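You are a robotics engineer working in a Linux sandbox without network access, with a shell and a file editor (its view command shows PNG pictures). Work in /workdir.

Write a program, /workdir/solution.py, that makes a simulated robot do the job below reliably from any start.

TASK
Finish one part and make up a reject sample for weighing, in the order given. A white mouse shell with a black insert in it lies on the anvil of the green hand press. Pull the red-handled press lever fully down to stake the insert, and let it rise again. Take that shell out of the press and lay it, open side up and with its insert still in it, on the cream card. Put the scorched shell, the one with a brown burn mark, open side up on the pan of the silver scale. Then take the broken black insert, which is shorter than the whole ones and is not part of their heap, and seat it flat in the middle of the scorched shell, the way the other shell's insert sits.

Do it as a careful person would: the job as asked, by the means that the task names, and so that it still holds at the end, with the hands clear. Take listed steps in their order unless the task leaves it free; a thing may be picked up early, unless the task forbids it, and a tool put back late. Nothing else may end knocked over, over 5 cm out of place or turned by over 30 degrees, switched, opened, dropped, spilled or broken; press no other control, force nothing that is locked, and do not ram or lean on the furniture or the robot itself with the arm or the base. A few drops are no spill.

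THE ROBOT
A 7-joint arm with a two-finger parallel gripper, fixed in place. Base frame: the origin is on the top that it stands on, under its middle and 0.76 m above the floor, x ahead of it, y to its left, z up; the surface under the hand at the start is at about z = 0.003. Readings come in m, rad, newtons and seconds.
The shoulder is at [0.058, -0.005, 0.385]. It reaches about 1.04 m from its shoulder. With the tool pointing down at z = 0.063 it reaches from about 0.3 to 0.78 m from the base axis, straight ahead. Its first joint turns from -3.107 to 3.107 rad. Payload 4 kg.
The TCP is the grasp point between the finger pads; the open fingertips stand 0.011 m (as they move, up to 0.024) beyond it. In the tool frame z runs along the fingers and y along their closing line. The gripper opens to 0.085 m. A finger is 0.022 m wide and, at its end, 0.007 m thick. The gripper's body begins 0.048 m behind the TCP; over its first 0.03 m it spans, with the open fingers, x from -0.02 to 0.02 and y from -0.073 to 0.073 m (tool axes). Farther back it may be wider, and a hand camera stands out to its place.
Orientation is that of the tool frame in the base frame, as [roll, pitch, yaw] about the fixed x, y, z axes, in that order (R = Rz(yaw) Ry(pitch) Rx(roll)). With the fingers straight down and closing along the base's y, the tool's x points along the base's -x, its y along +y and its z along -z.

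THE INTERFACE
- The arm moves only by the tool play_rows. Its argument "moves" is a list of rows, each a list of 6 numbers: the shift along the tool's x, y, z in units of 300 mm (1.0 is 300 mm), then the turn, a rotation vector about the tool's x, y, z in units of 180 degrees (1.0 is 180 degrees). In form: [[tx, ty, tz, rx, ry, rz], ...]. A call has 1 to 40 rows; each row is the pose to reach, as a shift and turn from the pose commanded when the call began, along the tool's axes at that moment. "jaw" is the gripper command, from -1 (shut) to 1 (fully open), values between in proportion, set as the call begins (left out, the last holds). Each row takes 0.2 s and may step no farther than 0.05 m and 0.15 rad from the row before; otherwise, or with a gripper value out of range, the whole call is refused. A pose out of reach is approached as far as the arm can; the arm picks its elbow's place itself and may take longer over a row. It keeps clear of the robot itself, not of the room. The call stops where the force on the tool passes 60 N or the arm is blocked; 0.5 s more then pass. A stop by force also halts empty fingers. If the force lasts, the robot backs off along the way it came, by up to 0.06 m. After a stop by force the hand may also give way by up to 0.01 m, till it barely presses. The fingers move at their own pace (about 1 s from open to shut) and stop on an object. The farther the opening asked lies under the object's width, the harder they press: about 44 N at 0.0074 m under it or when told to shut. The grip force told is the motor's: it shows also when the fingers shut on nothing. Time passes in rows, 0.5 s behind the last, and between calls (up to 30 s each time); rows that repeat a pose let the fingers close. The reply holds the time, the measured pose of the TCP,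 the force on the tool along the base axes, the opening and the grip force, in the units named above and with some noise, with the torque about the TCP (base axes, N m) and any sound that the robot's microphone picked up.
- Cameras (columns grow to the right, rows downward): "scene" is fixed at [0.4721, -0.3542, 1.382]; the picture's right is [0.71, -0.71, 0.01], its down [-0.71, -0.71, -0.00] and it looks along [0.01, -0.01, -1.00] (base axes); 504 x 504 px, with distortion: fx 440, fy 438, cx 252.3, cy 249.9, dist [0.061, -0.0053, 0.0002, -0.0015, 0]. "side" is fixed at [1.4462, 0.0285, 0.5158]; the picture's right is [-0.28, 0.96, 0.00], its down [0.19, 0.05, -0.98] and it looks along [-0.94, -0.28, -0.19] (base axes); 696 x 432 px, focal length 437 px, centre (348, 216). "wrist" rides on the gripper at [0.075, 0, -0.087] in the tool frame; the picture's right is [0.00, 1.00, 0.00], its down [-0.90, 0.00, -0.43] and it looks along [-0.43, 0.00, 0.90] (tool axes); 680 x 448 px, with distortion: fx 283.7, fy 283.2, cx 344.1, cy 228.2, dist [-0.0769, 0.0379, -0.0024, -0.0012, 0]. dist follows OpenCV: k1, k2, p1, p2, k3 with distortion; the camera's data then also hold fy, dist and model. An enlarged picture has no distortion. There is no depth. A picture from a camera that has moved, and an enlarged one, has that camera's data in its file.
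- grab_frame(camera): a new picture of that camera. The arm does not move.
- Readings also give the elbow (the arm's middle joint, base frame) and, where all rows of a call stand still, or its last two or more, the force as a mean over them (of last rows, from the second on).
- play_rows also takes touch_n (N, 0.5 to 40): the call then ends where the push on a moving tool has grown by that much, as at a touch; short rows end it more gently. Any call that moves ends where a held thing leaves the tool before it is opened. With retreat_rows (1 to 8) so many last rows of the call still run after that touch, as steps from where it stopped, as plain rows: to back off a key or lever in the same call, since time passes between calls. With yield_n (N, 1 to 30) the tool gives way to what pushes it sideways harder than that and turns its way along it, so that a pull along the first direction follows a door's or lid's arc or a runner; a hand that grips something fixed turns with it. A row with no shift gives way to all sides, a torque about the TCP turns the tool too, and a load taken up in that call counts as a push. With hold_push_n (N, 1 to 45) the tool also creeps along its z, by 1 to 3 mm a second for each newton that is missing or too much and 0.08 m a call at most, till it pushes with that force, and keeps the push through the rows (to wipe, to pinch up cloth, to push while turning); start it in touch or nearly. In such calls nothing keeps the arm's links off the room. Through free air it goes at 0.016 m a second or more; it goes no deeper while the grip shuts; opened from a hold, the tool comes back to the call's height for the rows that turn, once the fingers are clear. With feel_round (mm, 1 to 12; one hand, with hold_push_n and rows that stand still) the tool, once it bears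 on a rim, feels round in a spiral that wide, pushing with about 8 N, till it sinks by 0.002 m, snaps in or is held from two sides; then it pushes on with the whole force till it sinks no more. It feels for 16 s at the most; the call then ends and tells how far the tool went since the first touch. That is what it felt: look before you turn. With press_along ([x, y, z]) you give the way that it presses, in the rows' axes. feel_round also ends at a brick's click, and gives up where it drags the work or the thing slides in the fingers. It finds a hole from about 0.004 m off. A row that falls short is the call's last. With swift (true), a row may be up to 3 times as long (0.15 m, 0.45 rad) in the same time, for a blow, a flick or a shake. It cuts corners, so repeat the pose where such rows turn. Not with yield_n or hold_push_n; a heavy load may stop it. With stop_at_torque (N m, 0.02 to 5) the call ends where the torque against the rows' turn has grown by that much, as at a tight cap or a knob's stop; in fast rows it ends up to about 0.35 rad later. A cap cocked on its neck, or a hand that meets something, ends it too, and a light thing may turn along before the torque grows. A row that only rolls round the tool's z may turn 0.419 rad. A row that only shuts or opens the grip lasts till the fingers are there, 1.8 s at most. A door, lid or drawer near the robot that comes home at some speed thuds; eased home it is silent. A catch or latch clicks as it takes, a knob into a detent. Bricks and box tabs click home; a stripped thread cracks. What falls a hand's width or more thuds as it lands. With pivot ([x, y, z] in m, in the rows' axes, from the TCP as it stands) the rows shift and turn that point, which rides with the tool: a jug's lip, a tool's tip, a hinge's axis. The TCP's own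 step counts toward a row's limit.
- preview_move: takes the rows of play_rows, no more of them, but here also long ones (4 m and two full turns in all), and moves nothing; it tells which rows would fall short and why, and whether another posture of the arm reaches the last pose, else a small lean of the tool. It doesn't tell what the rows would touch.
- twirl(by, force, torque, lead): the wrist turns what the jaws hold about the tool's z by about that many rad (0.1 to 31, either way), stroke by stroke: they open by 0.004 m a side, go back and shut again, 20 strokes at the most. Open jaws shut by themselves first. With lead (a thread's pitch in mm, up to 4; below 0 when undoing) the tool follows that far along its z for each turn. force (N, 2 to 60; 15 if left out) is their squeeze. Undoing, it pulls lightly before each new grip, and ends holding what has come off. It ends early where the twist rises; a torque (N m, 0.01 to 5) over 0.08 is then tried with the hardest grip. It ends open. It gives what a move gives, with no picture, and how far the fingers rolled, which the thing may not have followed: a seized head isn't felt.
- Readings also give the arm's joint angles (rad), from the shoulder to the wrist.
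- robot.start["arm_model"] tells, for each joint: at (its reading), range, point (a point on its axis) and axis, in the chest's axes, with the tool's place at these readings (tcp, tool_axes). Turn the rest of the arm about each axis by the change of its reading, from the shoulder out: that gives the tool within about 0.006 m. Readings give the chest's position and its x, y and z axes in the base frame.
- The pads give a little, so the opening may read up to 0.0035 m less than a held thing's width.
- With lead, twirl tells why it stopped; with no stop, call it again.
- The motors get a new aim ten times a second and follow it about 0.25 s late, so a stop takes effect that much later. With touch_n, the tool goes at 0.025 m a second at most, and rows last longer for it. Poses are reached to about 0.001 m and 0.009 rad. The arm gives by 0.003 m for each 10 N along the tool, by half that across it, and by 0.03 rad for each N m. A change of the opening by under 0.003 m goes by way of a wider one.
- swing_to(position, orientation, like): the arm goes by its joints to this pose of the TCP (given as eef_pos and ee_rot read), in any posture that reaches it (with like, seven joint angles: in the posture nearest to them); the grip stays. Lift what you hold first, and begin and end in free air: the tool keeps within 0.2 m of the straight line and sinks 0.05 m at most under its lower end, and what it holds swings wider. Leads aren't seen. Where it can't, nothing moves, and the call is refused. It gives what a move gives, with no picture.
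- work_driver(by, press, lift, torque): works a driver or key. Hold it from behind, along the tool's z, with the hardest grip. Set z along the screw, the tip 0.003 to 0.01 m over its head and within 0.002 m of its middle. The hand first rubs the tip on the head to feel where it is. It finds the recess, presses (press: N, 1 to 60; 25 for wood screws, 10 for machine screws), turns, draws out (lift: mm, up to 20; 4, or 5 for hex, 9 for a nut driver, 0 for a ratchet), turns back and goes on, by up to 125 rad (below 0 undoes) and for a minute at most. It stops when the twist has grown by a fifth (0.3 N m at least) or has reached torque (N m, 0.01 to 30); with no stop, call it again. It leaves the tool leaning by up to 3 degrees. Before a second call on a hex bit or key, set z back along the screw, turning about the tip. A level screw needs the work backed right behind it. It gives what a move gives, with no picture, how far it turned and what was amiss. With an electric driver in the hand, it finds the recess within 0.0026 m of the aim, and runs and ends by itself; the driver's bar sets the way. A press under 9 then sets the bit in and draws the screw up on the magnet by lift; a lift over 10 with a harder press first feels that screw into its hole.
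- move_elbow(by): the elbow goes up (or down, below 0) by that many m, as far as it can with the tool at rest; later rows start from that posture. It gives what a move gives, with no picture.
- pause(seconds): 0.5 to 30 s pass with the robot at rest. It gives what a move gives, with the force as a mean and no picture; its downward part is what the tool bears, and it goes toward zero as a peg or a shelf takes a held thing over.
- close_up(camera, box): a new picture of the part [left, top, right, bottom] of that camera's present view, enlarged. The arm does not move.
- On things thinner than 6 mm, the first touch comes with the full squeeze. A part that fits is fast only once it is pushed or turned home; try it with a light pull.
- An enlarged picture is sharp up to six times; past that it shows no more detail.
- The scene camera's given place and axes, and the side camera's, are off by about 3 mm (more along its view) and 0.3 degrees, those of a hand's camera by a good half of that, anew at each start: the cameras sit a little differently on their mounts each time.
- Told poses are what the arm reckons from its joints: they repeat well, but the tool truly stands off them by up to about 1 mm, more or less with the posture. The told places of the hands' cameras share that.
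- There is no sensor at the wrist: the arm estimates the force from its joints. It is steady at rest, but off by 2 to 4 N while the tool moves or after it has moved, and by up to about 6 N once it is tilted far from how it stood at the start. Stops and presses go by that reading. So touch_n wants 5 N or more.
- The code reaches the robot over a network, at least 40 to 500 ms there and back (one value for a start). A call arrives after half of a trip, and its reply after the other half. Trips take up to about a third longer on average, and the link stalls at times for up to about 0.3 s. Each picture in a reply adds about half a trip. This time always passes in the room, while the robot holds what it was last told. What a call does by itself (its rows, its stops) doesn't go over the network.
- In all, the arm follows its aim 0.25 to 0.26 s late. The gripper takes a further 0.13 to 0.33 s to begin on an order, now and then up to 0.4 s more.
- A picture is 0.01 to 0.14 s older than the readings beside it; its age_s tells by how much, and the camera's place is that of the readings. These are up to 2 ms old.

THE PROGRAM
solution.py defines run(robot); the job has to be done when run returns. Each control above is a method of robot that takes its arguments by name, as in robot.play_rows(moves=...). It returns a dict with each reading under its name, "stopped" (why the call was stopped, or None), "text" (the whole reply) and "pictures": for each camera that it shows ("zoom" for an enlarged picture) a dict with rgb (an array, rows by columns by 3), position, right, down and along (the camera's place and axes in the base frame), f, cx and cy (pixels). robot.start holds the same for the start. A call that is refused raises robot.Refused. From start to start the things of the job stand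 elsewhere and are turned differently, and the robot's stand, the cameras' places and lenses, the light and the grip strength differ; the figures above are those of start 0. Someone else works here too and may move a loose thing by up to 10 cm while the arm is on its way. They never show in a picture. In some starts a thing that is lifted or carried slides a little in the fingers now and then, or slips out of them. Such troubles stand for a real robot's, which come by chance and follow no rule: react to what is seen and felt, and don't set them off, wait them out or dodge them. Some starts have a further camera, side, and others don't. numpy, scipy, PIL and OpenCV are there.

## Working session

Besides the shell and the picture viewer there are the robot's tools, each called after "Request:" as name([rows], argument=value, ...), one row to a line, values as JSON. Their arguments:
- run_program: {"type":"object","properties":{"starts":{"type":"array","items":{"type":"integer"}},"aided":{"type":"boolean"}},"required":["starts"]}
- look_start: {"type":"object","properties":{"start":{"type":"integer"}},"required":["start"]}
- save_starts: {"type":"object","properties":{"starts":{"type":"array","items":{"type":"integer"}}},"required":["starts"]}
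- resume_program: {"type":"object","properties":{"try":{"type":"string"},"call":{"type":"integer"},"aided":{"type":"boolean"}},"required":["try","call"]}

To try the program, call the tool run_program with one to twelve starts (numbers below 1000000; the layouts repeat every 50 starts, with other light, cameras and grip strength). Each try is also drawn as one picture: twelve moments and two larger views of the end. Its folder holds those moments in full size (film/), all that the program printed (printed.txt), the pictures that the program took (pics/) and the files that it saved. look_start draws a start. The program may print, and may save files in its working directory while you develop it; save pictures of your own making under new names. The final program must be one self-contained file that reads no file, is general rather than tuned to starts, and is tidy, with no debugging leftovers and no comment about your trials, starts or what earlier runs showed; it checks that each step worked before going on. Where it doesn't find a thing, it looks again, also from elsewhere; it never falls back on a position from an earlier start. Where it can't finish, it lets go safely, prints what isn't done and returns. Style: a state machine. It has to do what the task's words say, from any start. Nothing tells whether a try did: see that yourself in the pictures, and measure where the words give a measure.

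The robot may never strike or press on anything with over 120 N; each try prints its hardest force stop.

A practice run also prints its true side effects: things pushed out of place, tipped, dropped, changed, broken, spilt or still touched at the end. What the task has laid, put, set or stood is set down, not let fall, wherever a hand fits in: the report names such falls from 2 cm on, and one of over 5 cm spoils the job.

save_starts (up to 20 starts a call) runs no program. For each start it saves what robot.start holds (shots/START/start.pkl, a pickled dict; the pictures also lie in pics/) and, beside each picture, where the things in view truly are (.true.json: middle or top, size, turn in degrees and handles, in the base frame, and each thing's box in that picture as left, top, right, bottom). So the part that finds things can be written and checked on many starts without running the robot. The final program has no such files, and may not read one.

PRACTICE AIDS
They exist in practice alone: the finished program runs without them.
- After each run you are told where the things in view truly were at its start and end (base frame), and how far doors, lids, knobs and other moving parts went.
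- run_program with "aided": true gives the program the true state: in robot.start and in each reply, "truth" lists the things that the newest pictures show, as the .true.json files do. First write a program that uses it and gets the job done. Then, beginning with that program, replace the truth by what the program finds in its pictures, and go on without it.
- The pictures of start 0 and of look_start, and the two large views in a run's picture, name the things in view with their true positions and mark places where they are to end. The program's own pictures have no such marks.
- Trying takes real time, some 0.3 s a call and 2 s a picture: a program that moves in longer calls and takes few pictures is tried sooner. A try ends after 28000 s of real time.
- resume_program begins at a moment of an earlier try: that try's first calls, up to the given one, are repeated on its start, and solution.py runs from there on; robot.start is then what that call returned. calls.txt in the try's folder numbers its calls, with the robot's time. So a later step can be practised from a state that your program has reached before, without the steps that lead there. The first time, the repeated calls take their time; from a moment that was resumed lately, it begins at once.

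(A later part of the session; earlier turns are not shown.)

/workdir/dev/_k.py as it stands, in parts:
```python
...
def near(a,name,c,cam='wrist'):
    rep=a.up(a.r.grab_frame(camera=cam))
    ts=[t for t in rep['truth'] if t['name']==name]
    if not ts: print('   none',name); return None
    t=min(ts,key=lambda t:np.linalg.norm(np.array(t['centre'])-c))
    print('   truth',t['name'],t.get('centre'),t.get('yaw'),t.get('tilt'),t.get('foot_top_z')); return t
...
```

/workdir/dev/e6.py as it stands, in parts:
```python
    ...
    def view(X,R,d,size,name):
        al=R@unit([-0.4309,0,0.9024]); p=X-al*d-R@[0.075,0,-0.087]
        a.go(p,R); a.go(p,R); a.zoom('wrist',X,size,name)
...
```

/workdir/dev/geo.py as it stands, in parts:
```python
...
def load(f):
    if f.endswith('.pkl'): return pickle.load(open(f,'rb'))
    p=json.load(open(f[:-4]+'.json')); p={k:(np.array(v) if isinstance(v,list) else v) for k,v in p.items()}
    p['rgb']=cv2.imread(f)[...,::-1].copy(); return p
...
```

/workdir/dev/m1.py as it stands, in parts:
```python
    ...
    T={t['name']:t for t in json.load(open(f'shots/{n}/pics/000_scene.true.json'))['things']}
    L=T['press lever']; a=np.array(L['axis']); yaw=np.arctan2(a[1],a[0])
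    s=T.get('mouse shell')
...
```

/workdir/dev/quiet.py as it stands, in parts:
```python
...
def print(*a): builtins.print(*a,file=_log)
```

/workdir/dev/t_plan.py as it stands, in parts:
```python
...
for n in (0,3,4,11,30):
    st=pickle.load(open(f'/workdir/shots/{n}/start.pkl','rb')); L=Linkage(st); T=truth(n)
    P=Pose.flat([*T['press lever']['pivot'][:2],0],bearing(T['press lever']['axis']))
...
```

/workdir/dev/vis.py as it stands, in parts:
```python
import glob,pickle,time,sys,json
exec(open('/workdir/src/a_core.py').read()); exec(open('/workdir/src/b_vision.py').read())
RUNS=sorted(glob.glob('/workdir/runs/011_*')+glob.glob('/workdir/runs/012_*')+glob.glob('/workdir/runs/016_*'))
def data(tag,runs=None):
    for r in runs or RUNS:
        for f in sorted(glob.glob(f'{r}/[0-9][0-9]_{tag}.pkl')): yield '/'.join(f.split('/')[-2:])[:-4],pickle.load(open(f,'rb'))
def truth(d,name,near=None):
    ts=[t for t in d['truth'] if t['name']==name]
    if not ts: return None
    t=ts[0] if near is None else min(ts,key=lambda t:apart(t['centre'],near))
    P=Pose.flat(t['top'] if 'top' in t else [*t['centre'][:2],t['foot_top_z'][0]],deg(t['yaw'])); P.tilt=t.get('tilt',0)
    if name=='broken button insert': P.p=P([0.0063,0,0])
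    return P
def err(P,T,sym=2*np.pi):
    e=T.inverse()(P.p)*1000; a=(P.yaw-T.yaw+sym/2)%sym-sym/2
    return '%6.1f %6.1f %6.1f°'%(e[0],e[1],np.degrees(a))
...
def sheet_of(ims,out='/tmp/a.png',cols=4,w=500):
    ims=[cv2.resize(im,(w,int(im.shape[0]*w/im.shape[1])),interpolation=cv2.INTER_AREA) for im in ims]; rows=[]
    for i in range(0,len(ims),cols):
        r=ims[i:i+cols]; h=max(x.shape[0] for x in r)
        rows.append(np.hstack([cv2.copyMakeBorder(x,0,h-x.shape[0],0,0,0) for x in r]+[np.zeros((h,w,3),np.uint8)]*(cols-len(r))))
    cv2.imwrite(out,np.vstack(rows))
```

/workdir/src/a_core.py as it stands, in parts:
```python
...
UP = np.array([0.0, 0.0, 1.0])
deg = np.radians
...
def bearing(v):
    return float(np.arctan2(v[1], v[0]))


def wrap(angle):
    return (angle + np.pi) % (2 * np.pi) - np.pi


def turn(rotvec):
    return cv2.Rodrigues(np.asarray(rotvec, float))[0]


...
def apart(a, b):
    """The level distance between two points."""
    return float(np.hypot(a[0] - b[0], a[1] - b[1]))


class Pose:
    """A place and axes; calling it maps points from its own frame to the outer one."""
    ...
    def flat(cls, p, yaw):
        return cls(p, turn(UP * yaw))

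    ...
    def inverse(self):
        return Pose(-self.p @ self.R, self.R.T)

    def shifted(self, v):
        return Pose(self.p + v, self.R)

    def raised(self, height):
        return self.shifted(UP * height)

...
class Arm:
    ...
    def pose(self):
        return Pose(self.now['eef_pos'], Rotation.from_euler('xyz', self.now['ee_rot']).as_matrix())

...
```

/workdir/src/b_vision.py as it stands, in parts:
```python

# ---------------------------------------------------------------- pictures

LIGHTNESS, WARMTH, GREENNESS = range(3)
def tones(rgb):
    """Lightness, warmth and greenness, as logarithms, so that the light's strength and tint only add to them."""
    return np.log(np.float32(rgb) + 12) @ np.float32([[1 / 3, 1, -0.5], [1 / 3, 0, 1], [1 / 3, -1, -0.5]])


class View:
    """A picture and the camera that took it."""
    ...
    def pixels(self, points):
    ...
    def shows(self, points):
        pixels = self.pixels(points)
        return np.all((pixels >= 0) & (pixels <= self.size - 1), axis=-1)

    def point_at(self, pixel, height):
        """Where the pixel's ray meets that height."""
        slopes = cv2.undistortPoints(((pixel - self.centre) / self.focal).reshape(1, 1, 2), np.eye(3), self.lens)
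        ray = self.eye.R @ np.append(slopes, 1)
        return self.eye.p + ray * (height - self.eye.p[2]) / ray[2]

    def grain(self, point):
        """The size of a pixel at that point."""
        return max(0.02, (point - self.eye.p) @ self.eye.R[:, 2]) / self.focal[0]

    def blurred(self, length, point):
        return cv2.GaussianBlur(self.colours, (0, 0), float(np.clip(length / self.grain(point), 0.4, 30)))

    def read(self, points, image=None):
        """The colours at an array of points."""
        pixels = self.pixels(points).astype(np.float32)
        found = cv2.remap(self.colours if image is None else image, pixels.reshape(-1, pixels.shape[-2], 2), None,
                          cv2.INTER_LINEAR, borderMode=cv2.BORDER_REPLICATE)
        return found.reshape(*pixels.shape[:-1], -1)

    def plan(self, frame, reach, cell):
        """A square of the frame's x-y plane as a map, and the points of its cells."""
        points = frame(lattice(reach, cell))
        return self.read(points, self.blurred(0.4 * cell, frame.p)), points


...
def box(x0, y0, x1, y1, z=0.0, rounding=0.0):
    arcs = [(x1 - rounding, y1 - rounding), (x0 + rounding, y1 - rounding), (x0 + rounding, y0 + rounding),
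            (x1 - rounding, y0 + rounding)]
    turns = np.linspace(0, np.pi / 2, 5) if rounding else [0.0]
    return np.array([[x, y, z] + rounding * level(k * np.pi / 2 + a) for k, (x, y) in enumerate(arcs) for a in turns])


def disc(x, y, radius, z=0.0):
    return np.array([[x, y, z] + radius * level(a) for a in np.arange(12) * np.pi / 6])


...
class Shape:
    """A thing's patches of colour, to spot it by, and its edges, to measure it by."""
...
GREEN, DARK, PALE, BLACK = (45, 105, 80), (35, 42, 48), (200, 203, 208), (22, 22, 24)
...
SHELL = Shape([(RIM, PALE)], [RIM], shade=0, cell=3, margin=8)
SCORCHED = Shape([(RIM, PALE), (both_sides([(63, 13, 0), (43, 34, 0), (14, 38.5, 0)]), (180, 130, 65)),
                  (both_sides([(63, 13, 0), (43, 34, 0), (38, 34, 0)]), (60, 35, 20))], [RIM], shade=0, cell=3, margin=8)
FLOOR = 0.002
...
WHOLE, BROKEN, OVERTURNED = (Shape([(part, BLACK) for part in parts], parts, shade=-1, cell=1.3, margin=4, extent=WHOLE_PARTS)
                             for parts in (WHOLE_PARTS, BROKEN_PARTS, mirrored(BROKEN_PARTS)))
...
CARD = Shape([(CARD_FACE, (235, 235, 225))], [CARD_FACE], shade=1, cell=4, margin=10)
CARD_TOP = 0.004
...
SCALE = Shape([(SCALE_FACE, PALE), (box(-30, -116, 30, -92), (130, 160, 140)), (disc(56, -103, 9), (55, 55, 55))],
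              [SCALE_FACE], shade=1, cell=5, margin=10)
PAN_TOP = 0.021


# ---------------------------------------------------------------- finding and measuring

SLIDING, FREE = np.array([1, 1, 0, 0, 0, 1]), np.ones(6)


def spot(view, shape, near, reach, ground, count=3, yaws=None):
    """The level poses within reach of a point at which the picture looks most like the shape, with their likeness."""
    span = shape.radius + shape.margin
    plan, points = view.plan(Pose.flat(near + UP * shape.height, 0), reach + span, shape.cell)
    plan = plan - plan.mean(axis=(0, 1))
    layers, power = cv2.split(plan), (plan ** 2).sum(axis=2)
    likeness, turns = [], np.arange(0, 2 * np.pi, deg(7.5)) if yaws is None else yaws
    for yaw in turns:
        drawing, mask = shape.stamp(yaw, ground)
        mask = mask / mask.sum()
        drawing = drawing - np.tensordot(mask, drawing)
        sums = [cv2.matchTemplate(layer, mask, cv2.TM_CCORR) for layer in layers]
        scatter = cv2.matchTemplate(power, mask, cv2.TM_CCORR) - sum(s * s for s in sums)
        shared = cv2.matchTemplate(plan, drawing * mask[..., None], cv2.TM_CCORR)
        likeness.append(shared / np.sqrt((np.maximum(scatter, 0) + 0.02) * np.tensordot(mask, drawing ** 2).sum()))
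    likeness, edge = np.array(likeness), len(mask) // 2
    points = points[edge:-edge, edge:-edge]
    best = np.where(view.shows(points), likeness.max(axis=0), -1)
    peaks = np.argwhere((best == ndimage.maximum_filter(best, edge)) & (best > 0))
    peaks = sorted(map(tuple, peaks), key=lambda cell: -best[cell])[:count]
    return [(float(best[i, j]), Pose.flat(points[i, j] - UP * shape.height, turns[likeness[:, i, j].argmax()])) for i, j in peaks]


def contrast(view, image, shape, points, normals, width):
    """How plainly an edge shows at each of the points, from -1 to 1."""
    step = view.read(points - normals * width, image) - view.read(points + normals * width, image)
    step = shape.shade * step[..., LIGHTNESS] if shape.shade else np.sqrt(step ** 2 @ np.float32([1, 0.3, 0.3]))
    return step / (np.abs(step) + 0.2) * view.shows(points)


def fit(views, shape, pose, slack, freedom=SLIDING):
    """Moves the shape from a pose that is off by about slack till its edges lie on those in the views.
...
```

```bash
cd /workdir; cat > dev/v3.py <<'E'
exec(open('dev/vis.py').read())
SIDE=Pose([0.011,0,0],np.array([[0,0,1],[0,-1,0],[1,0,0.]]))
def strips(x0,x1,y0,y1):
    parts=[box(x0,y0,x1,y1),box(x0,-y1,x1,-y0)]
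    return Shape([],parts,shade=1,cell=1.3,margin=0)
D=list(data('handle'))
def run(par,D=D):
    S=strips(*par); out=[]
    for f,d in D:
        T=Pose(*d['tool']); v=View(d['pics'][0]); P,s=fit([v],S,T@SIDE,0.003,np.array([1,1,1,0,0,0]))
        c=contrast(v,v.blurred(0.0003,P.p),S,P(S.points)[None],S.normals@P.R.T,0.0004).mean()
        out.append([*(T.inverse()(P.p)-SIDE.p)*1000,s,c])
    return np.array(out)
if __name__=='__main__':
    par=np.array([-25.5,10,44,49]); b=run(par); 
    for it in range(3):
        for k,st in ((0,.5),(1,.5),(2,.25),(3,.25)):
            for sg in (1,-1):
                p=par.copy(); p[k]+=sg*st; o=run(p)
                if o[:,4].mean()>b[:,4].mean(): par,b=p,o; break
        print(par,b.mean(0).round(2),b.std(0).round(2))
    o2=run(par,list(data('pan'))); o3=run(par,list(data('card')))
    for (f,d),x,y,z in zip(D,b,o2,o3): print(f,x.round(1),y.round(1),z.round(1))
E
python dev/v3.py
```

```text
[-25.     9.5   43.75  49.  ] [ 0.84 -0.48 -1.54  1.    0.67] [1.22 1.52 2.19 0.   0.02]
[-24.5    9.5   43.75  49.  ] [ 0.87 -0.48 -1.9   1.    0.67] [1.22 1.52 2.19 0.   0.02]
[-24.5    9.5   43.75  49.  ] [ 0.87 -0.48 -1.9   1.    0.67] [1.22 1.52 2.19 0.   0.02]
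011_start1/01_handle [ 1.8 -1.5  1.7  1.   0.7] [ 0.7 -1.2  0.4  1.   0.6] [ 1.1 -1.2  0.5  0.9  0.6]
012_start11/01_handle [-0.1  1.4 -1.9  1.   0.7] [-0.5  1.6 -2.7  1.   0.6] [-0.3  1.8 -3.2  0.9  0.6]
012_start2/01_handle [-0.1 -1.4 -0.7  1.   0.6] [-0.7 -1.1 -0.9  1.   0.6] [-0.4 -1.2 -2.4  0.9  0.6]
012_start3/01_handle [ 0.9 -0.1 -3.7  1.   0.7] [-0.1  0.1 -3.5  1.   0.7] [ 0.2 -0.1 -3.4  0.9  0.6]
012_start30/01_handle [-1.2 -0.1 -0.5  1.   0.6] [-0.7 -0.4 -2.1  1.   0.6] [-0.8 -1.3 -1.7  1.   0.7]
012_start4/01_handle [ 0.5 -1.4 -1.4  1.   0.7] [ 0.1 -0.6 -2.3  1.   0.6] [ 0.1 -0.7 -2.9  0.9  0.6]
012_start7/01_handle [ 2.6  2.3 -1.5  1.   0.7] [ 1.9  2.2 -2.5  1.   0.6] [ 2.3  1.8 -1.4  0.9  0.6]
016_start10/01_handle [-2.1 -3.2  2.   1.   0.7] [-1.4 -3.  -0.5  0.9  0.6] [-1.7 -3.5  0.3  0.9  0.6]
016_start12/01_handle [ 0.6 -0.5 -2.3  1.   0.7] [ 0.2 -0.  -2.7  1.   0.7] [ 0.4  0.1 -2.3  0.9  0.6]
016_start13/01_handle [ 2.  -3.  -4.4  1.   0.7] [ 0.6 -2.8 -4.   1.   0.6] [ 0.2 -2.6 -4.8  0.9  0.6]
016_start14/01_handle [ 0.8  1.9 -0.4  1.   0.6] [ 1.1  2.  -2.1  1.   0.6] [ 1.2  2.1 -2.3  0.9  0.6]
016_start15/01_handle [ 1.3 -2.2 -3.6  1.   0.6] [ 1.8 -2.1 -4.4  1.   0.6] [-12.4   7.3   3.7   0.7   0.4]
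016_start16/01_handle [-0.2 -0.9 -1.6  1.   0.6] [-0.6 -1.  -1.7  1.   0.6] [-0.  -0.3 -3.2  0.9  0.5]
016_start17/01_handle [ 1.8 -1.4 -5.4  1.   0.7] [ 2.5 -1.4 -5.8  1.   0.6] [-12.3   9.    0.8   0.7   0.4]
016_start18/01_handle [ 0.4  1.4 -3.5  1.   0.7] [ 0.4  1.2 -4.2  1.   0.7] [ 0.4  0.4 -3.7  0.9  0.6]
016_start5/01_handle [ 2.1 -0.2 -1.8  1.   0.7] [ 2.8 -0.4 -3.7  1.   0.7] [ 3.2  0.  -3.   0.9  0.6]
016_start6/01_handle [ 2.2 -0.6  2.1  1.   0.7] [ 2.  -0.4  1.1  1.   0.7] [ 2.3 -0.9  1.1  0.9  0.6]
016_start8/01_handle [ 0.9 -0.4 -5.   1.   0.7] [ 0.7 -0.1 -5.   1.   0.7] [ 0.6 -0.3 -5.2  0.9  0.6]
016_start9/01_handle [ 2.3  1.  -3.9  1.   0.7] [ 1.9  1.1 -4.2  1.   0.7] [ 1.9  0.7 -4.7  0.9  0.6]
```

```bash
cd /workdir; cat > dev/v4.py <<'E'
exec(open('dev/v3.py').read().split("if __name__")[0])
par=[-24.5,9.5,43.75,49]; b=run(par); off={f.split('/')[0]:x[:3]/1000 for (f,d),x in zip(D,b)}
pickle.dump(off,open('/tmp/off.pkl','wb'))
A=[];B=[]
for tag,idx,name,shape in (('pan',1,'bench scale pan',SCALE),('reject',1,'scorched mouse shell',SCORCHED),('card',1,'batch card',CARD),('insert',1,'broken button insert',BROKEN),('preinsert',1,'broken button insert',BROKEN)):
    E=[]
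    for f,d in data(tag):
        T=truth(d,name)
        if T is None or T.tilt>5: continue
        if shape is CARD: T.p[2]=0.004
        R=d['tool'][1]; row=[]
        for k in (0,1):
            v=View(d['pics'][idx]); v.eye.p=v.eye.p-k*R@off[f.split('/')[0]]
            P,s=fit([v],shape,T,0.004); row+=[*((P.p-T.p)@R*1000),np.degrees(wrap(P.yaw-T.yaw))]
        if s>0.5: E.append(row)
    E=np.array(E); print(tag,len(E),'mean',E.mean(0).round(2),'std',E.std(0).round(2))
E
python dev/v4.py
```

```text
pan 19 mean [ 0.02  0.54  0.01  0.11 -0.02  1.37 -0.01  0.1 ] std [1.07 1.62 0.51 0.19 0.65 1.09 0.31 0.17]
reject 19 mean [ 0.4  -1.04  0.19  0.11  0.36 -0.1   0.17  0.05] std [1.12 1.95 0.53 0.91 0.73 0.65 0.35 0.37]
card 19 mean [ 0.42 -0.36  0.2   0.08  0.36  0.13  0.17  0.1 ] std [1.3  1.73 0.62 0.25 0.64 0.8  0.3  0.24]
insert 20 mean [-0.06 -1.1  -0.03 -0.39  0.03 -0.29  0.02 -0.18] std [1.23 1.8  0.58 0.55 0.92 0.76 0.44 0.84]
preinsert 20 mean [ 1.15 -0.37 -0.   -0.02  1.2   0.45  0.    0.16] std [1.64 1.49 0.01 0.64 1.01 1.58 0.01 0.6 ]
```

```bash
cd /workdir; cat > dev/v5.py <<'E'
exec(open('dev/vis.py').read())
def starts(rng=range(40)):
    for n in rng:
        s=pickle.load(open(f'/workdir/shots/{n}/start.pkl','rb')); yield n,s,dict(truth=json.load(open(f'/workdir/shots/{n}/pics/000_scene.true.json'))['things'])
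def press_truth(d):
    L=[t for t in d['truth'] if t['name']=='press lever'][0]; return Pose.flat([*L['pivot'][:2],0],bearing(L['axis']))
if __name__=='__main__':
    out=[]
    H=np.array([0,-0.0575,0.472])
    for z in (0.472,0.40,0.36,0.32):
        ims=[]
        for n,s,d in starts():
            v=View(s['pictures']['scene']); P=press_truth(d); v.colours=s['pictures']['scene']['rgb'].astype(np.float32)
            # align on the handle
            u=v.pixels(P(H)); x,y=np.int32(u); c=v.colours[y-20:y+21,x-20:x+21]; m=(c[...,0]>1.9*c[...,1])&(c[...,0]>90)
            lab,k=ndimage.label(m)
            if not k: continue
            cs=np.array(ndimage.center_of_mass(m,lab,range(1,k+1))); cc=cs[np.linalg.norm(cs-20,axis=1).argmin()]
            X=v.point_at(np.array([x-20+cc[1],y-20+cc[0]]),0.472); P.p=P.p+X-P(H)
            im,_=v.plan(P@Pose.flat([-0.05,0.03,z],0),0.15,0.0006); ims.append(im[::-1])
        im=np.mean(ims,0).astype(np.uint8)[...,::-1].copy()
        for k in range(-200,101,20):
            u=int((k+200)/0.6); cv2.line(im,(u,0),(u,500),(0,255,255),1) if k%100==0 else cv2.line(im,(u,0),(u,10),(0,255,255),1); cv2.putText(im,str(k),(u,20),0,0.3,(0,255,255))
        for k in range(-120,181,20):
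            u=int((180-k)/0.6); cv2.line(im,(0,u),(500,u),(0,255,255),1) if k%100==0 else cv2.line(im,(0,u),(10,u),(0,255,255),1); cv2.putText(im,str(k),(12,u),0,0.3,(0,255,255))
        out.append(im)
    sheet_of(out)
E
python dev/v5.py
```

```text
(no output)
```

View /tmp/a.png

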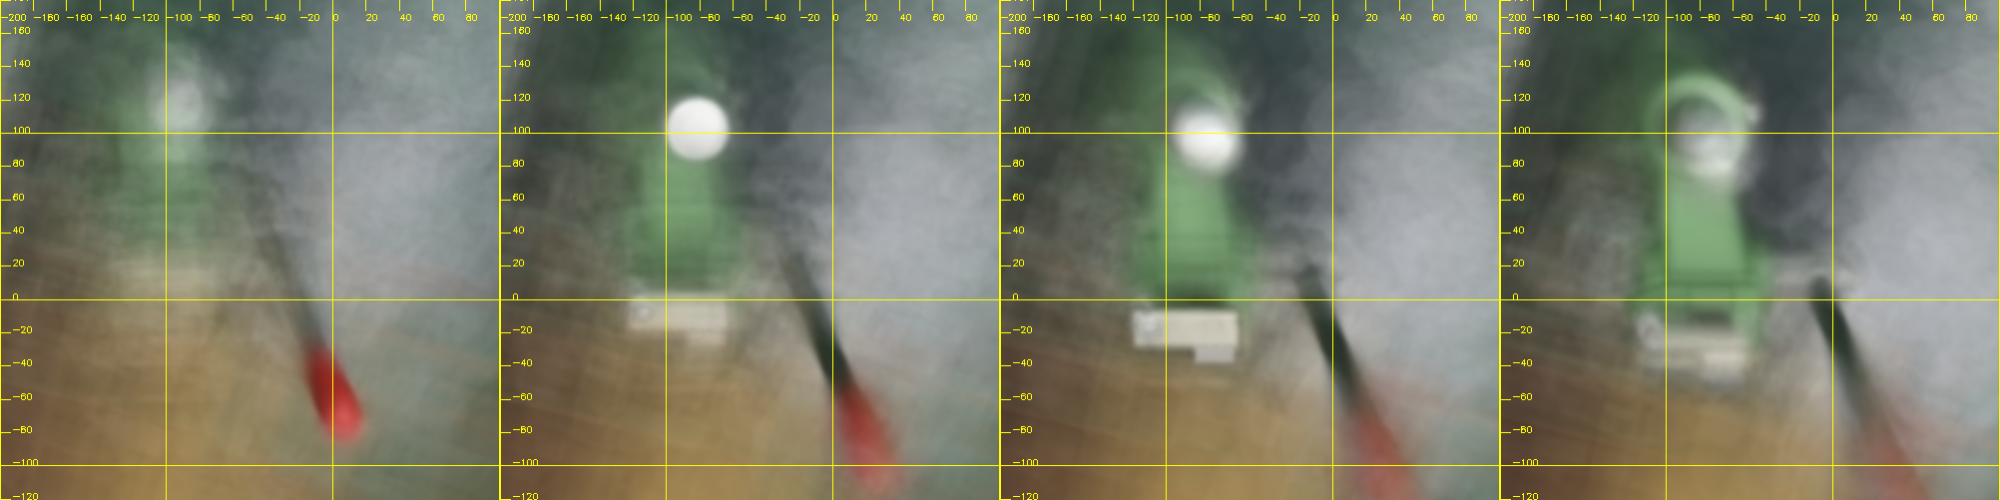

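```bash
cd /workdir; python - <<'E'
s=open('src/b_vision.py').read()
s=s.replace('''def spot(view, shape, near, reach, ground, count=3, yaws=None):
    """The level poses within reach of a point at which the picture looks most like the shape, with their likeness."""
    span = shape.radius + shape.margin
    plan, points = view.plan(Pose.flat(near + UP * shape.height, 0), reach + span, shape.cell)
''','''def spot(view, shape, near, reach, ground, count=3, turns=np.arange(48) * np.pi / 24):
    """The poses in the plane of near, and within reach of it, at which the picture looks most like the shape.

    Returns them as (likeness, pose), the best first.
    """
    plan, points = view.plan(near.shifted(near.R[:, 2] * shape.height), reach + shape.radius + shape.margin, shape.cell)
''')
s=s.replace('''    likeness, turns = [], np.arange(0, 2 * np.pi, deg(7.5)) if yaws is None else yaws
''','''    likeness = []
''')
s=s.replace('''    return [(float(best[i, j]), Pose.flat(points[i, j] - UP * shape.height, turns[likeness[:, i, j].argmax()])) for i, j in peaks]
''','''    return [(float(best[i, j]), Pose(points[i, j] - near.R[:, 2] * shape.height, near.R @ turn(UP * turns[likeness[:, i, j].argmax()])))
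            for i, j in peaks]
''')
s=s.replace('''PAN_TOP = 0.021
''','''PAN_TOP = 0.021

# The pale strips on the sides of the wide open fingers; their frame is given in the tool's.
STRIPS_AT = Pose([0.011, 0, 0], np.array([[0, 0, 1], [0, -1, 0], [1, 0, 0]]))
STRIP_FACES = [box(-25.5, 44.4, 9, 49.7), box(-25.5, -49.7, 9, -44.4)]
STRIPS = Shape([(face, PALE) for face in STRIP_FACES], STRIP_FACES, shade=1, cell=1.3, margin=2)

# The press's frame lies on the table under the lever's pivot, x along the pivot and y toward the column.
PIVOT = np.array([0.0, 0.0, 0.275])
LEVER_LENGTH, LEVER_LEAN = 0.205, deg(16.3)
HANDLE_AT = PIVOT + LEVER_LENGTH * np.array([0, -np.sin(LEVER_LEAN), np.cos(LEVER_LEAN)])
HANDLE_FACE = box(-33, -11, 33, 11, rounding=8)
HANDLE = Shape([(HANDLE_FACE, (180, 40, 38))], [HANDLE_FACE], shade=0, cell=2, margin=8)
PRESS_GREEN = (90, 140, 85)
PRESS_MARKS = [(disc(-81.5, 102.5, 14, 400), PALE), (box(-114, -23, -63, -12, 360, 5), PALE), (box(-92, 22, -62, 55, 320, 10), PRESS_GREEN),
               (disc(-81.5, 102.5, 24, 400), PRESS_GREEN), (np.linspace((0, -12, 316), (0, -43, 422), 8), BLACK)]
ON_ANVIL = Pose.flat([-0.077, -0.035, 0.115], deg(-18.3))
''')
s+='''

def find_press(view):
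    """The press's pose, from its red handle and the parts round it, or None."""
    colours = view.blurred(0, view.eye.p)
    blobs, count = ndimage.label((colours[..., GREENNESS] < -0.36) & (colours[..., WARMTH] > 0.75))
    marks = np.vstack([corners for corners, _ in PRESS_MARKS]) / 1000
    wanted = tones([colour for corners, colour in PRESS_MARKS for _ in corners])
    wanted -= wanted.mean(axis=0)
    best, likeliest = None, 0.6
    for blob in range(1, count + 1):
        cells = np.argwhere(blobs == blob)[:, ::-1]
        handle = view.point_at(cells.mean(axis=0), HANDLE_AT[2])
        if not (view.shows(handle) and 2e-4 < len(cells) * view.grain(handle) ** 2 < 2.5e-3):
            continue
        poses = [Pose.flat(handle, yaw) @ Pose.flat(-HANDLE_AT, 0) for yaw in deg(np.arange(0, 360, 0.5))]
        seen = view.read(np.array([pose(marks) for pose in poses]), view.blurred(0.002, handle))
        seen -= seen.mean(axis=1, keepdims=True)
        likeness = (seen * wanted).sum(axis=(1, 2)) / np.sqrt(((seen ** 2).sum(axis=(1, 2)) + 0.5) * (wanted ** 2).sum())
        if likeness.max() > likeliest:
            best, likeliest = poses[likeness.argmax()], likeness.max()
        DBG.append(round(float(likeness.max()), 2))
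    return best
'''
open('src/b_vision.py','w').write(s)
E
cat > dev/v6.py <<'E'
exec(open('dev/v5.py').read().split("if __name__")[0])
for n,s,d in starts():
    DBG=[]; v=View(s['pictures']['scene']); P=find_press(v); T=press_truth(d)
    L=Pose.flat([0.45,0,0],0); o='%2d %s %s'%(n,err(P,T) if P else None,sorted(DBG)[::-1][:3])
    if P:
        for name,shape,g,z,sym in (('bench scale pan',SCALE,DARK,PAN_TOP,2*np.pi),('batch card',CARD,DARK,CARD_TOP,np.pi),('scorched mouse shell',SCORCHED,GREEN,0,2*np.pi)):
            r=spot(v,shape,Pose.flat([*P.p[:2]*0.7,z],0),0.55,g); t=truth(d,name)
            o+=' | %s %s'%([round(x[0],2) for x in r[:2]],'%.0f'%(apart(r[0][1].p,t.p)*1000) if t else '?')
    print(o)
E
python dev/v6.py
```

```text
 0    3.7   -5.8    0.2° [0.89] | [0.9, 0.49] 5 | [0.93, 0.67] 1 | [0.86, 0.62] 3
 1   -0.5  -10.0    1.2° [0.9] | [0.9, 0.46] 6 | [0.92, 0.66] 9 | [0.85, 0.63] 8
 2    2.8   -4.4   -1.3° [0.89] | [0.92, 0.46] 4 | [0.95, 0.66] 3 | [0.83, 0.56] 3
 3   -6.1   -8.8    0.2° [0.87] | [0.92, 0.45] 12 | [0.92, 0.67] 9 | [0.85, 0.56] 8
 4    6.2   -4.5   -0.3° [0.89] | [0.89, 0.48] 4 | [0.92, 0.68] 4 | [0.84, 0.58] 2
 5    1.9   -3.8    0.2° [0.9] | [0.91, 0.48] 3 | [0.93, 0.66] 1 | [0.85, 0.58] 2
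 6    0.9  -12.4    0.7° [0.89] | [0.89, 0.46] 8 | [0.92, 0.6] 10 | [0.84, 0.63] 9
 7   -0.5   -9.7    1.7° [0.79] | [0.9, 0.46] 6 | [0.89, 0.67] 11 | [0.85, 0.57] 7
 8   -3.1  -10.3    0.2° [0.9] | [0.91, 0.5] 11 | [0.92, 0.66] 12 | [0.85, 0.6] 14
 9    3.3   -5.0    1.2° [0.85] | [0.89, 0.5] 6 | [0.91, 0.66] 5 | [0.83, 0.56] 4
10    2.2   -4.0    1.7° [0.85] | [0.9, 0.5] 1 | [0.92, 0.67] 5 | [0.84, 0.57] 6
11    7.9   -2.8    0.7° [0.81] | [0.91, 0.53] 5 | [0.9, 0.71] 5 | [0.87, 0.6] 3
12   -2.4    5.6    1.2° [0.83] | [0.9, 0.48] 10 | [0.9, 0.67] 9 | [0.74, 0.56] 10
13   -2.8    4.8    0.2° [0.91] | [0.91, 0.5] 14 | [0.91, 0.66] 13 | [0.83, 0.57] 17
14   -2.6   -6.5    2.2° [0.85] | [0.89, 0.5] 8 | [0.94, 0.67] 7 | [0.85, 0.56] 6
15    3.3   -4.3   -0.8° [0.83] | [0.89, 0.46] 3 | [0.93, 0.67] 5 | [0.86, 0.56] 4
16    2.5  -10.8    1.2° [0.88] | [0.9, 0.47] 8 | [0.91, 0.65] 8 | [0.85, 0.59] 8
17    2.7    2.5    1.7° [0.86] | [0.91, 0.5] 7 | [0.94, 0.65] 7 | [0.84, 0.56] 7
18   -1.6    2.0    0.7° [0.86] | [0.9, 0.5] 7 | [0.95, 0.66] 7 | [0.85, 0.6] 9
19   -4.2    2.9    1.7° [0.87] | [0.89, 0.49] 8 | [0.92, 0.64] 8 | [0.82, 0.57] 9
20    7.9   -3.7    0.2° [0.84] | [0.9, 0.49] 5 | [0.94, 0.68] 6 | [0.88, 0.61] 6
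21    3.4   -4.6    1.2° [0.78] | [0.9, 0.52] 2 | [0.95, 0.65] 4 | [0.77, 0.58] 3
22    9.3   -7.5    1.2° [0.89] | [0.91, 0.42] 9 | [0.92, 0.68] 7 | [0.86, 0.6] 11
23   -1.9   -3.2    0.7° [0.89] | [0.91, 0.48] 4 | [0.93, 0.64] 8 | [0.85, 0.58] 7
24    2.3   -1.4   -0.3° [0.89] | [0.92, 0.41] 4 | [0.9, 0.67] 2 | [0.85, 0.65] 4
25    0.8   -5.2    0.2° [0.84] | [0.9, 0.46] 3 | [0.88, 0.67] 2 | [0.76, 0.57] 1
26    2.0   -7.8    0.7° [0.9] | [0.89, 0.48] 8 | [0.9, 0.66] 5 | [0.81, 0.6] 3
27    3.2   -4.1    0.7° [0.9] | [0.91, 0.47] 4 | [0.95, 0.67] 4 | [0.84, 0.56] 6
28    2.2   -5.6    1.7° [0.84] | [0.91, 0.52] 4 | [0.93, 0.67] 3 | [0.8, 0.56] 4
29    2.3   -7.6    1.2° [0.82] | [0.89, 0.45] 4 | [0.92, 0.68] 2 | [0.81, 0.56] 3
30    6.8    0.2    1.2° [0.87] | [0.91, 0.49] 6 | [0.91, 0.65] 4 | [0.82, 0.57] 3
31    0.0    1.5    0.7° [0.87] | [0.89, 0.43] 7 | [0.91, 0.66] 9 | [0.86, 0.61] 8
32    5.6    7.8    0.7° [0.76] | [0.88, 0.51] 10 | [0.9, 0.67] 13 | [0.81, 0.62] 12
33    4.9   -4.1    1.2° [0.83] | [0.89, 0.53] 9 | [0.93, 0.68] 7 | [0.86, 0.63] 7
34   -0.1   -4.8    1.2° [0.88] | [0.86, 0.51] 3 | [0.9, 0.67] 5 | [0.85, 0.56] 4
35    8.9   -6.9    0.7° [0.88, 0.33] | [0.9, 0.49] 5 | [0.92, 0.67] 5 | [0.81, 0.6] 5
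36    0.7   -0.9    1.7° [0.82] | [0.92, 0.48] 0 | [0.93, 0.66] 4 | [0.77, 0.57] 3
37   -5.8   -5.2    1.2° [0.84] | [0.91, 0.48] 6 | [0.92, 0.68] 7 | [0.85, 0.57] 5
38    0.6   -0.5    1.7° [0.86] | [0.91, 0.5] 6 | [0.93, 0.6] 8 | [0.87, 0.62] 12
39   -0.3   -6.1    1.2° [0.86] | [0.89, 0.49] 9 | [0.93, 0.64] 7 | [0.84, 0.59] 8
```

```bash
cd /workdir; sed -i '/DBG.append/d' src/b_vision.py; sed -i 's/disc(-81.5, 102.5, 14, 400)/disc(-80, 102.5, 14, 400)/; s/disc(-81.5, 102.5, 24, 400)/disc(-80, 102.5, 24, 400)/' src/b_vision.py
cat > dev/v7.py <<'E'
exec(open('dev/vis.py').read())
off=pickle.load(open('/tmp/off.pkl','rb'))
def V(f,d,i):
    v=View(d['pics'][i]); v.eye.p=v.eye.p-d['tool'][1]@(off[f.split('/')[0]]-np.array([0.00087,0,-0.0019])); return v
if __name__=='__main__':
  for f,d in data('anvil'):
    T=truth(d,'mouse shell',(0.55,-0.6) if 'start11' not in f else (0.6,0.55)); v=V(f,d,1)
    r=spot(v,WHOLE,T.raised(FLOOR),0.03,PALE,turns=T.yaw+deg(np.arange(-30,31,7.5))); P,s=fit([v],WHOLE,r[0][1],0.002); P2,s2=fit([v],SHELL,P.raised(-FLOOR),0.001)
    print('%-28s'%f,[round(x[0],2) for x in r],err(P,T),round(s,2),'|',err(P2,T),round(s2,2))
  for f,d in data('laid'):
    T=truth(d,'mouse shell',truth(d,'batch card').p); v=V(f,d,1)
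    r=spot(v,WHOLE,T.raised(FLOOR),0.03,PALE); P,s=fit([v],WHOLE,r[0][1],0.002); P2,s2=fit([v],SHELL,P.raised(-FLOOR),0.001)
    print('%-28s'%f,[round(x[0],2) for x in r],err(P,T),round(s,2),'|',err(P2,T),round(s2,2))
  for tag,i in (('survey',4),('insert',0),('insert',1),('insabove',1)):
   for f,d in data(tag):
    T=truth(d,'broken button insert'); 
    if T is None: continue
    v=V(f,d,i) if tag!='survey' else View(d['pics'][i]); N=Pose.flat(T.p,0)
    rs=[(spot(v,S,N,0.03,GREEN) or [(0,T)])[0] for S in (BROKEN,OVERTURNED,WHOLE)]; P,s=fit([v],BROKEN,rs[0][1],0.002)
    print('%-28s'%f,i,[round(x[0],2) for x in rs],err(P,T),round(s,2),T.tilt or '')
E
python dev/v7.py
```

```text
011_start1/06_anvil          [0.41, 0.1]   -9.7    0.6  -17.4° 0.55 |  -14.1    2.4  -16.5° 0.39
012_start11/06_anvil         [0.51]   -0.7    0.6   -1.0° 0.89 |   -2.2    0.7    0.4° 0.59
012_start2/06_anvil          [0.43, 0.11]  -10.3    0.7  -18.6° 0.54 |  -14.5    1.7  -15.7° 0.42
012_start3/06_anvil          [0.41, 0.11]    0.1    0.2   -2.9° 0.83 |   -1.1   -0.1    0.0° 0.59
012_start30/06_anvil         [0.43, 0.12]   -8.4    2.2  -17.0° 0.59 |  -12.5    3.5  -15.6° 0.36
012_start4/06_anvil          [0.41, 0.11]   -8.3    2.7  -17.3° 0.58 |  -12.9    4.3  -16.3° 0.38
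012_start7/06_anvil          [0.43, 0.11]   -8.9    1.2  -17.5° 0.57 |  -11.6    2.2  -14.7° 0.36
016_start10/06_anvil         [0.4, 0.1]    0.4    1.2   -2.8° 0.79 |   -1.1    1.2    0.5° 0.63
016_start12/06_anvil         [0.4, 0.11]   -8.4    1.8  -16.4° 0.54 |  -11.3    2.3  -14.1° 0.36
016_start13/06_anvil         [0.41, 0.1]  -11.6    1.7  -17.3° 0.53 |  -16.8    3.3  -16.0° 0.35
016_start14/06_anvil         [0.41, 0.12]   -9.4    1.2  -17.5° 0.55 |  -13.5    2.5  -15.2° 0.36
016_start15/06_anvil         [0.44, 0.11]   -8.8    0.9  -17.7° 0.58 |  -14.3    2.5  -16.7° 0.42
016_start16/06_anvil         [0.44, 0.12]   -7.3    1.8  -18.6° 0.57 |  -12.3    2.9  -15.6° 0.37
016_start17/06_anvil         [0.41, 0.11]   -8.3    1.5  -19.0° 0.58 |  -10.4    1.9  -14.8° 0.47
016_start18/06_anvil         [0.4, 0.1]   -2.7    0.2   -3.0° 0.81 |   -3.4   -0.1   -0.0° 0.63
016_start5/06_anvil          [0.4, 0.1]   -8.7    2.9  -18.4° 0.52 |  -11.1    4.0  -14.5° 0.38
016_start6/06_anvil          [0.4, 0.1]  -11.3    1.2  -18.6° 0.52 |  -12.9   -0.2  -19.4° 0.37
016_start8/06_anvil          [0.42, 0.12]   -7.1    1.0  -17.4° 0.56 |   -8.5    1.2  -12.8° 0.38
016_start9/06_anvil          [0.4, 0.11]   -0.1    1.0   -2.5° 0.81 |   -1.3    0.8    0.1° 0.6
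011_start1/14_laid           [0.8]    0.2   -0.7   -1.2° 0.97 |    0.1   -0.9    0.5° 0.75
012_start11/14_laid          [0.8]    0.5    1.4   -0.4° 0.94 |   -0.6    1.7    0.7° 0.61
012_start2/14_laid           [0.77]    0.4   -0.5   -0.6° 0.95 |   -0.6   -1.3   -0.9° 0.74
012_start3/14_laid           [0.83]    0.4    0.1   -0.0° 0.97 |    0.1   -0.3   -0.1° 0.74
012_start30/14_laid          [0.72]    0.8    1.3   -1.3° 0.92 |    1.7    0.0    0.2° 0.75
012_start4/14_laid           [0.76]    0.9   -0.1   -0.6° 0.94 |   -0.2   -1.1   -0.8° 0.72
012_start7/14_laid           [0.82]    1.2    0.3   -0.3° 0.96 |    1.4    0.3   -1.0° 0.55
016_start10/14_laid          [0.84]    0.2    0.1   -0.3° 0.98 |    0.9   -0.8    0.7° 0.69
016_start12/14_laid          [0.82]    1.1    0.3    0.5° 0.96 |    1.2   -0.1    0.3° 0.8
016_start13/14_laid          [0.82]   -1.1    1.4    0.2° 0.95 |   -1.2    0.9   -0.2° 0.76
016_start14/14_laid          [0.73]    0.7   -0.4   -0.8° 0.94 |    1.5   -1.4    1.0° 0.66
016_start15/14_laid          [0.77]    1.1   -0.3   -0.5° 0.94 |    1.7   -1.7    0.6° 0.68
016_start16/14_laid          [0.79]    0.5    0.3   -1.7° 0.93 |   -0.5   -0.4   -1.6° 0.72
016_start17/14_laid          [0.83]    1.4    0.1   -0.4° 0.97 |    0.3   -1.2   -0.6° 0.63
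016_start18/14_laid          [0.78]   -0.7    0.2   -0.1° 0.98 |   -0.7    0.0   -1.3° 0.71
016_start5/14_laid           [0.77]    0.6    0.9   -0.2° 0.98 |   -0.6    1.7    1.4° 0.63
016_start6/14_laid           [0.81]    0.5    1.4   -1.6° 0.99 |    0.2    1.2   -0.6° 0.68
016_start8/14_laid           [0.8]    0.5   -1.4   -0.6° 0.95 |    0.9   -1.3   -1.4° 0.62
016_start9/14_laid           [0.79]    1.1    0.7   -0.6° 0.98 |    0.6    0.5   -0.1° 0.73
011_start1/00_survey         4 [0.65, 0.56, 0.46]   -8.4    2.3    0.4° 0.76 
012_start11/00_survey        4 [0.62, 0.49, 0.45]    4.2    0.1   -0.2° 0.89 
012_start2/00_survey         4 [0.61, 0.48, 0.43]   -3.2    1.0    0.6° 0.83 
012_start3/00_survey         4 [0.63, 0.46, 0.46]   -0.6  -10.2   -1.2° 0.82 
012_start30/00_survey        4 [0.58, 0.46, 0.41]    2.2   -3.0    0.2° 0.74 
012_start4/00_survey         4 [0.53, 0.47, 0.37]   -1.6    2.4    4.5° 0.73 
012_start7/00_survey         4 [0.54, 0.46, 0.4]    0.4    7.0   14.2° 0.46 
016_start10/00_survey        4 [0.58, 0.46, 0.42]   -0.5   -2.9    2.0° 0.65 
016_start12/00_survey        4 [0.58, 0.46, 0.4]   -8.2   -6.9    4.1° 0.69 
016_start13/00_survey        4 [0.6, 0.47, 0.42]  -16.7   -1.8   -1.2° 0.83 
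016_start14/00_survey        4 [0.64, 0.51, 0.44]   -3.1   -5.1   -0.7° 0.77 
016_start15/00_survey        4 [0.61, 0.47, 0.43]    4.2   -2.5   -8.8° 0.61 
016_start16/00_survey        4 [0.56, 0.45, 0.39]   -3.7   -3.3   -0.7° 0.81 
016_start17/00_survey        4 [0.62, 0.49, 0.45]   -0.6   -6.7   -1.1° 0.73 
016_start18/00_survey        4 [0.56, 0.51, 0.41]    4.2   -5.2    2.1° 0.77 
016_start5/00_survey         4 [0.56, 0.46, 0.4]    1.3   -0.8   -4.8° 0.6 
016_start6/00_survey         4 [0.59, 0.47, 0.41]    3.3   -3.9    1.5° 0.65 
016_start8/00_survey         4 [0.52, 0.44, 0.36]   -2.7    5.6   -0.7° 0.38 
016_start9/00_survey         4 [0.58, 0.49, 0.42]    2.6    4.3    1.0° 0.7 
011_start1/24_insert         0 [0.54, 0.45, 0.36]    1.2   -1.7   -6.4° 0.57 
012_start11/24_insert        0 [0.54, 0.46, 0.39]   -0.8   -0.5    3.0° 0.65 
012_start2/24_insert         0 [0.48, 0.44, 0.33]    0.3   -5.9  -10.3° 0.5 
012_start3/24_insert         0 [0.66, 0.5, 0.49]    0.1   -1.7   -0.6° 0.76 
012_start30/24_insert        0 [0.37, 0.38, 0.27]   -4.2    3.2    2.7° 0.37 
012_start4/24_insert         0 [0.44, 0.45, 0.32]   -0.5   -2.2   -5.6° 0.57 
012_start7/24_insert         0 [0.51, 0.44, 0.37]   -0.3   -1.1   11.5° 0.57 
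016_start10/24_insert        0 [0.47, 0.46, 0.36]   -1.2    1.2    2.5° 0.69 
016_start10/30_insert        0 [0.46, 0.45, 0.34]   -1.3    1.2    2.7° 0.72 
016_start12/24_insert        0 [0.57, 0.52, 0.42]   -1.2    0.8    1.9° 0.72 
016_start13/24_insert        0 [0.57, 0.49, 0.44]   -1.6   -0.9    0.6° 0.71 
016_start13/30_insert        0 [0.57, 0.48, 0.42]   -1.2   -0.7    2.4° 0.71 
016_start13/36_insert        0 [0.39, 0.46, 0.32]   -6.1    3.9  118.2° 0.48 180
016_start14/24_insert        0 [0.6, 0.49, 0.41]   -1.2   -4.0   -2.0° 0.55 
016_start15/24_insert        0 [0.57, 0.49, 0.39]    0.7    1.3    1.5° 0.62 
016_start16/24_insert        0 [0.4, 0.37, 0.28]   -0.1    2.3    6.2° 0.48 
016_start16/30_insert        0 [0.44, 0.5, 0.38]   32.1    3.4   60.6° 0.4 175
016_start16/36_insert        0 [0.41, 0.48, 0.35]    9.1  -27.2  -50.5° 0.49 173
016_start17/24_insert        0 [0.48, 0.43, 0.37]   -3.2   -1.0    8.0° 0.64 
016_start18/24_insert        0 [0.57, 0.5, 0.41]   -0.7    0.9    9.9° 0.56 
016_start5/24_insert         0 [0.52, 0.4, 0.36]    0.5    0.8   -2.4° 0.65 
016_start6/24_insert         0 [0.63, 0.48, 0.44]   -3.0   -4.2   -1.4° 0.54 
016_start8/24_insert         0 [0.53, 0.45, 0.38]    1.1    0.5  -10.8° 0.58 
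016_start9/24_insert         0 [0.62, 0.52, 0.47]   -1.0   -0.2    2.1° 0.79 
016_start9/30_insert         0 [0.58, 0.46, 0.42]   -1.2    0.2    0.6° 0.8 
011_start1/24_insert         1 [0.61, 0.5, 0.41]    1.4    0.5   -1.5° 0.54 
012_start11/24_insert        1 [0.65, 0.54, 0.49]   -0.7   -1.1   -0.4° 0.7 
012_start2/24_insert         1 [0.59, 0.49, 0.42]    1.6   -2.1   -0.2° 0.48 
012_start3/24_insert         1 [0.72, 0.54, 0.54]   -0.1   -1.5   -0.8° 0.71 
012_start30/24_insert        1 [0.5, 0.41, 0.33]   -0.4    1.0    0.9° 0.48 
012_start4/24_insert         1 [0.56, 0.51, 0.41]   -1.0   -0.8   -0.7° 0.73 
012_start7/24_insert         1 [0.59, 0.48, 0.44]    2.4   -0.5    0.1° 0.71 
016_start10/24_insert        1 [0.58, 0.51, 0.44]   -0.2    1.3   -0.2° 0.79 
016_start10/30_insert        1 [0.56, 0.5, 0.41]   -0.1    1.4   -0.1° 0.79 
016_start12/24_insert        1 [0.65, 0.57, 0.49]   -1.6   -0.5    0.4° 0.51 
016_start13/24_insert        1 [0.68, 0.55, 0.52]   -1.5   -1.0   -2.1° 0.61 
016_start13/30_insert        1 [0.68, 0.56, 0.51]   -0.3   -0.8   -0.1° 0.85 
016_start13/36_insert        1 [0.43, 0.56, 0.4]   -6.2    3.9  119.4° 0.34 180
016_start14/24_insert        1 [0.72, 0.57, 0.52]   -0.1   -0.2   -1.4° 0.8 
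016_start15/24_insert        1 [0.66, 0.52, 0.47]    0.9    1.5    1.6° 0.74 
016_start16/24_insert        1 [0.51, 0.41, 0.36]    0.3    0.7    1.3° 0.54 
016_start16/30_insert        1 [0.41, 0.46, 0.34]   -9.5   -3.5 -156.3° 0.53 175
016_start16/36_insert        1 [0.42, 0.42, 0.32]    2.3  -30.8 -150.9° 0.17 173
016_start17/24_insert        1 [0.58, 0.47, 0.43]   -0.5   -0.7    0.7° 0.58 
016_start18/24_insert        1 [0.64, 0.51, 0.45]    0.2    1.8   -0.1° 0.85 
016_start5/24_insert         1 [0.6, 0.45, 0.43]    0.5    0.9    0.3° 0.79 
016_start6/24_insert         1 [0.69, 0.52, 0.49]   -0.4    0.1    0.1° 0.81 
016_start8/24_insert         1 [0.62, 0.49, 0.44]   -0.7   -0.2   -0.1° 0.83 
016_start9/24_insert         1 [0.69, 0.59, 0.52]   -0.5   -0.2   -0.1° 0.85 
016_start9/30_insert         1 [0.66, 0.5, 0.49]   -0.7    0.6   -0.1° 0.82 
016_start10/25_insabove      1 [0.63, 0.52, 0.46]   -0.9    0.2    0.1° 0.77 
016_start10/31_insabove      1 [0.6, 0.53, 0.43]   -0.4    0.5   -0.0° 0.73 
016_start12/25_insabove      1 [0.67, 0.56, 0.48]   -0.7   -1.8    0.7° 0.6 
016_start13/25_insabove      1 [0.68, 0.52, 0.5]   -1.3   -2.2   -2.2° 0.66 
016_start13/31_insabove      1 [0.69, 0.54, 0.49]   -2.0   -1.5   -0.8° 0.6 
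016_start13/37_insabove      1 [0.5, 0.64, 0.44]  -11.0   -2.7 -159.6° 0.46 180
016_start14/25_insabove      1 [0.73, 0.59, 0.53]    0.0    0.1   -0.7° 0.77 
016_start15/25_insabove      1 [0.7, 0.58, 0.51]   -0.7    0.3   -2.7° 0.75 
016_start16/25_insabove      1 [0.53, 0.44, 0.38]    1.2    1.2    1.3° 0.54 
016_start16/31_insabove      1 [0.5, 0.43, 0.41]   -8.8   -4.3 -159.7° 0.45 175
016_start16/37_insabove      1 [0.42, 0.41, 0.28]   -7.0   -2.5 -154.7° 0.5 173
016_start17/25_insabove      1 [0.62, 0.47, 0.45]    0.9   -3.3    0.6° 0.51 
016_start18/25_insabove      1 [0.64, 0.51, 0.46]   -2.3    2.4    5.5° 0.52 
016_start5/25_insabove       1 [0.6, 0.49, 0.43]    0.1    0.8    0.2° 0.76 
016_start6/25_insabove       1 [0.7, 0.57, 0.51]   -0.8   -0.5   -0.8° 0.76 
016_start8/25_insabove       1 [0.65, 0.49, 0.44]    0.6   -1.9    3.2° 0.64 
016_start9/25_insabove       1 [0.69, 0.56, 0.5]   -0.4   -0.2   -2.0° 0.62 
016_start9/31_insabove       1 [0.66, 0.53, 0.48]   -0.9    0.5    0.4° 0.75 
```

```bash
cd /workdir; cat > dev/v8.py <<'E'
exec(open('dev/v7.py').read().split("if __name__")[0])
ims=[]
def ch(v,k,lo,hi): return cv2.cvtColor(np.uint8(np.clip((v.colours[...,k]-lo)/(hi-lo),0,1)*255),cv2.COLOR_GRAY2BGR)
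for tag,i,r in (('insert',1,'012_start30'),('insabove',1,'016_start16'),('inhand',1,'016_start17'),('anvil',1,'012_start3')):
    f,d=next(data(tag,['/workdir/runs/'+r])); v=V(f,d,i)
    if tag=='anvil':
        T=truth(d,'mouse shell',(0.55,-0.6)); P,s=fit([v],WHOLE,T.raised(FLOOR),0.001); S=WHOLE
    else:
        T=truth(d,'broken button insert'); S=BROKEN; P,s=fit([v],S,T,0.001)
    v0=View(d['pics'][i]); im=d['pics'][i]['rgb'][...,::-1].copy()
    for u in v.pixels(P(S.points)): cv2.circle(im,(int(u[0]*16),int(u[1]*16)),20,(0,0,255),-1,cv2.LINE_AA,4)
    ims+=[im,ch(v,0,2.5,5.5),ch(v,2,-0.1,0.7)]
sheet_of(ims,cols=3,w=660)
E
python dev/v8.py
```

```text
(no output)
```

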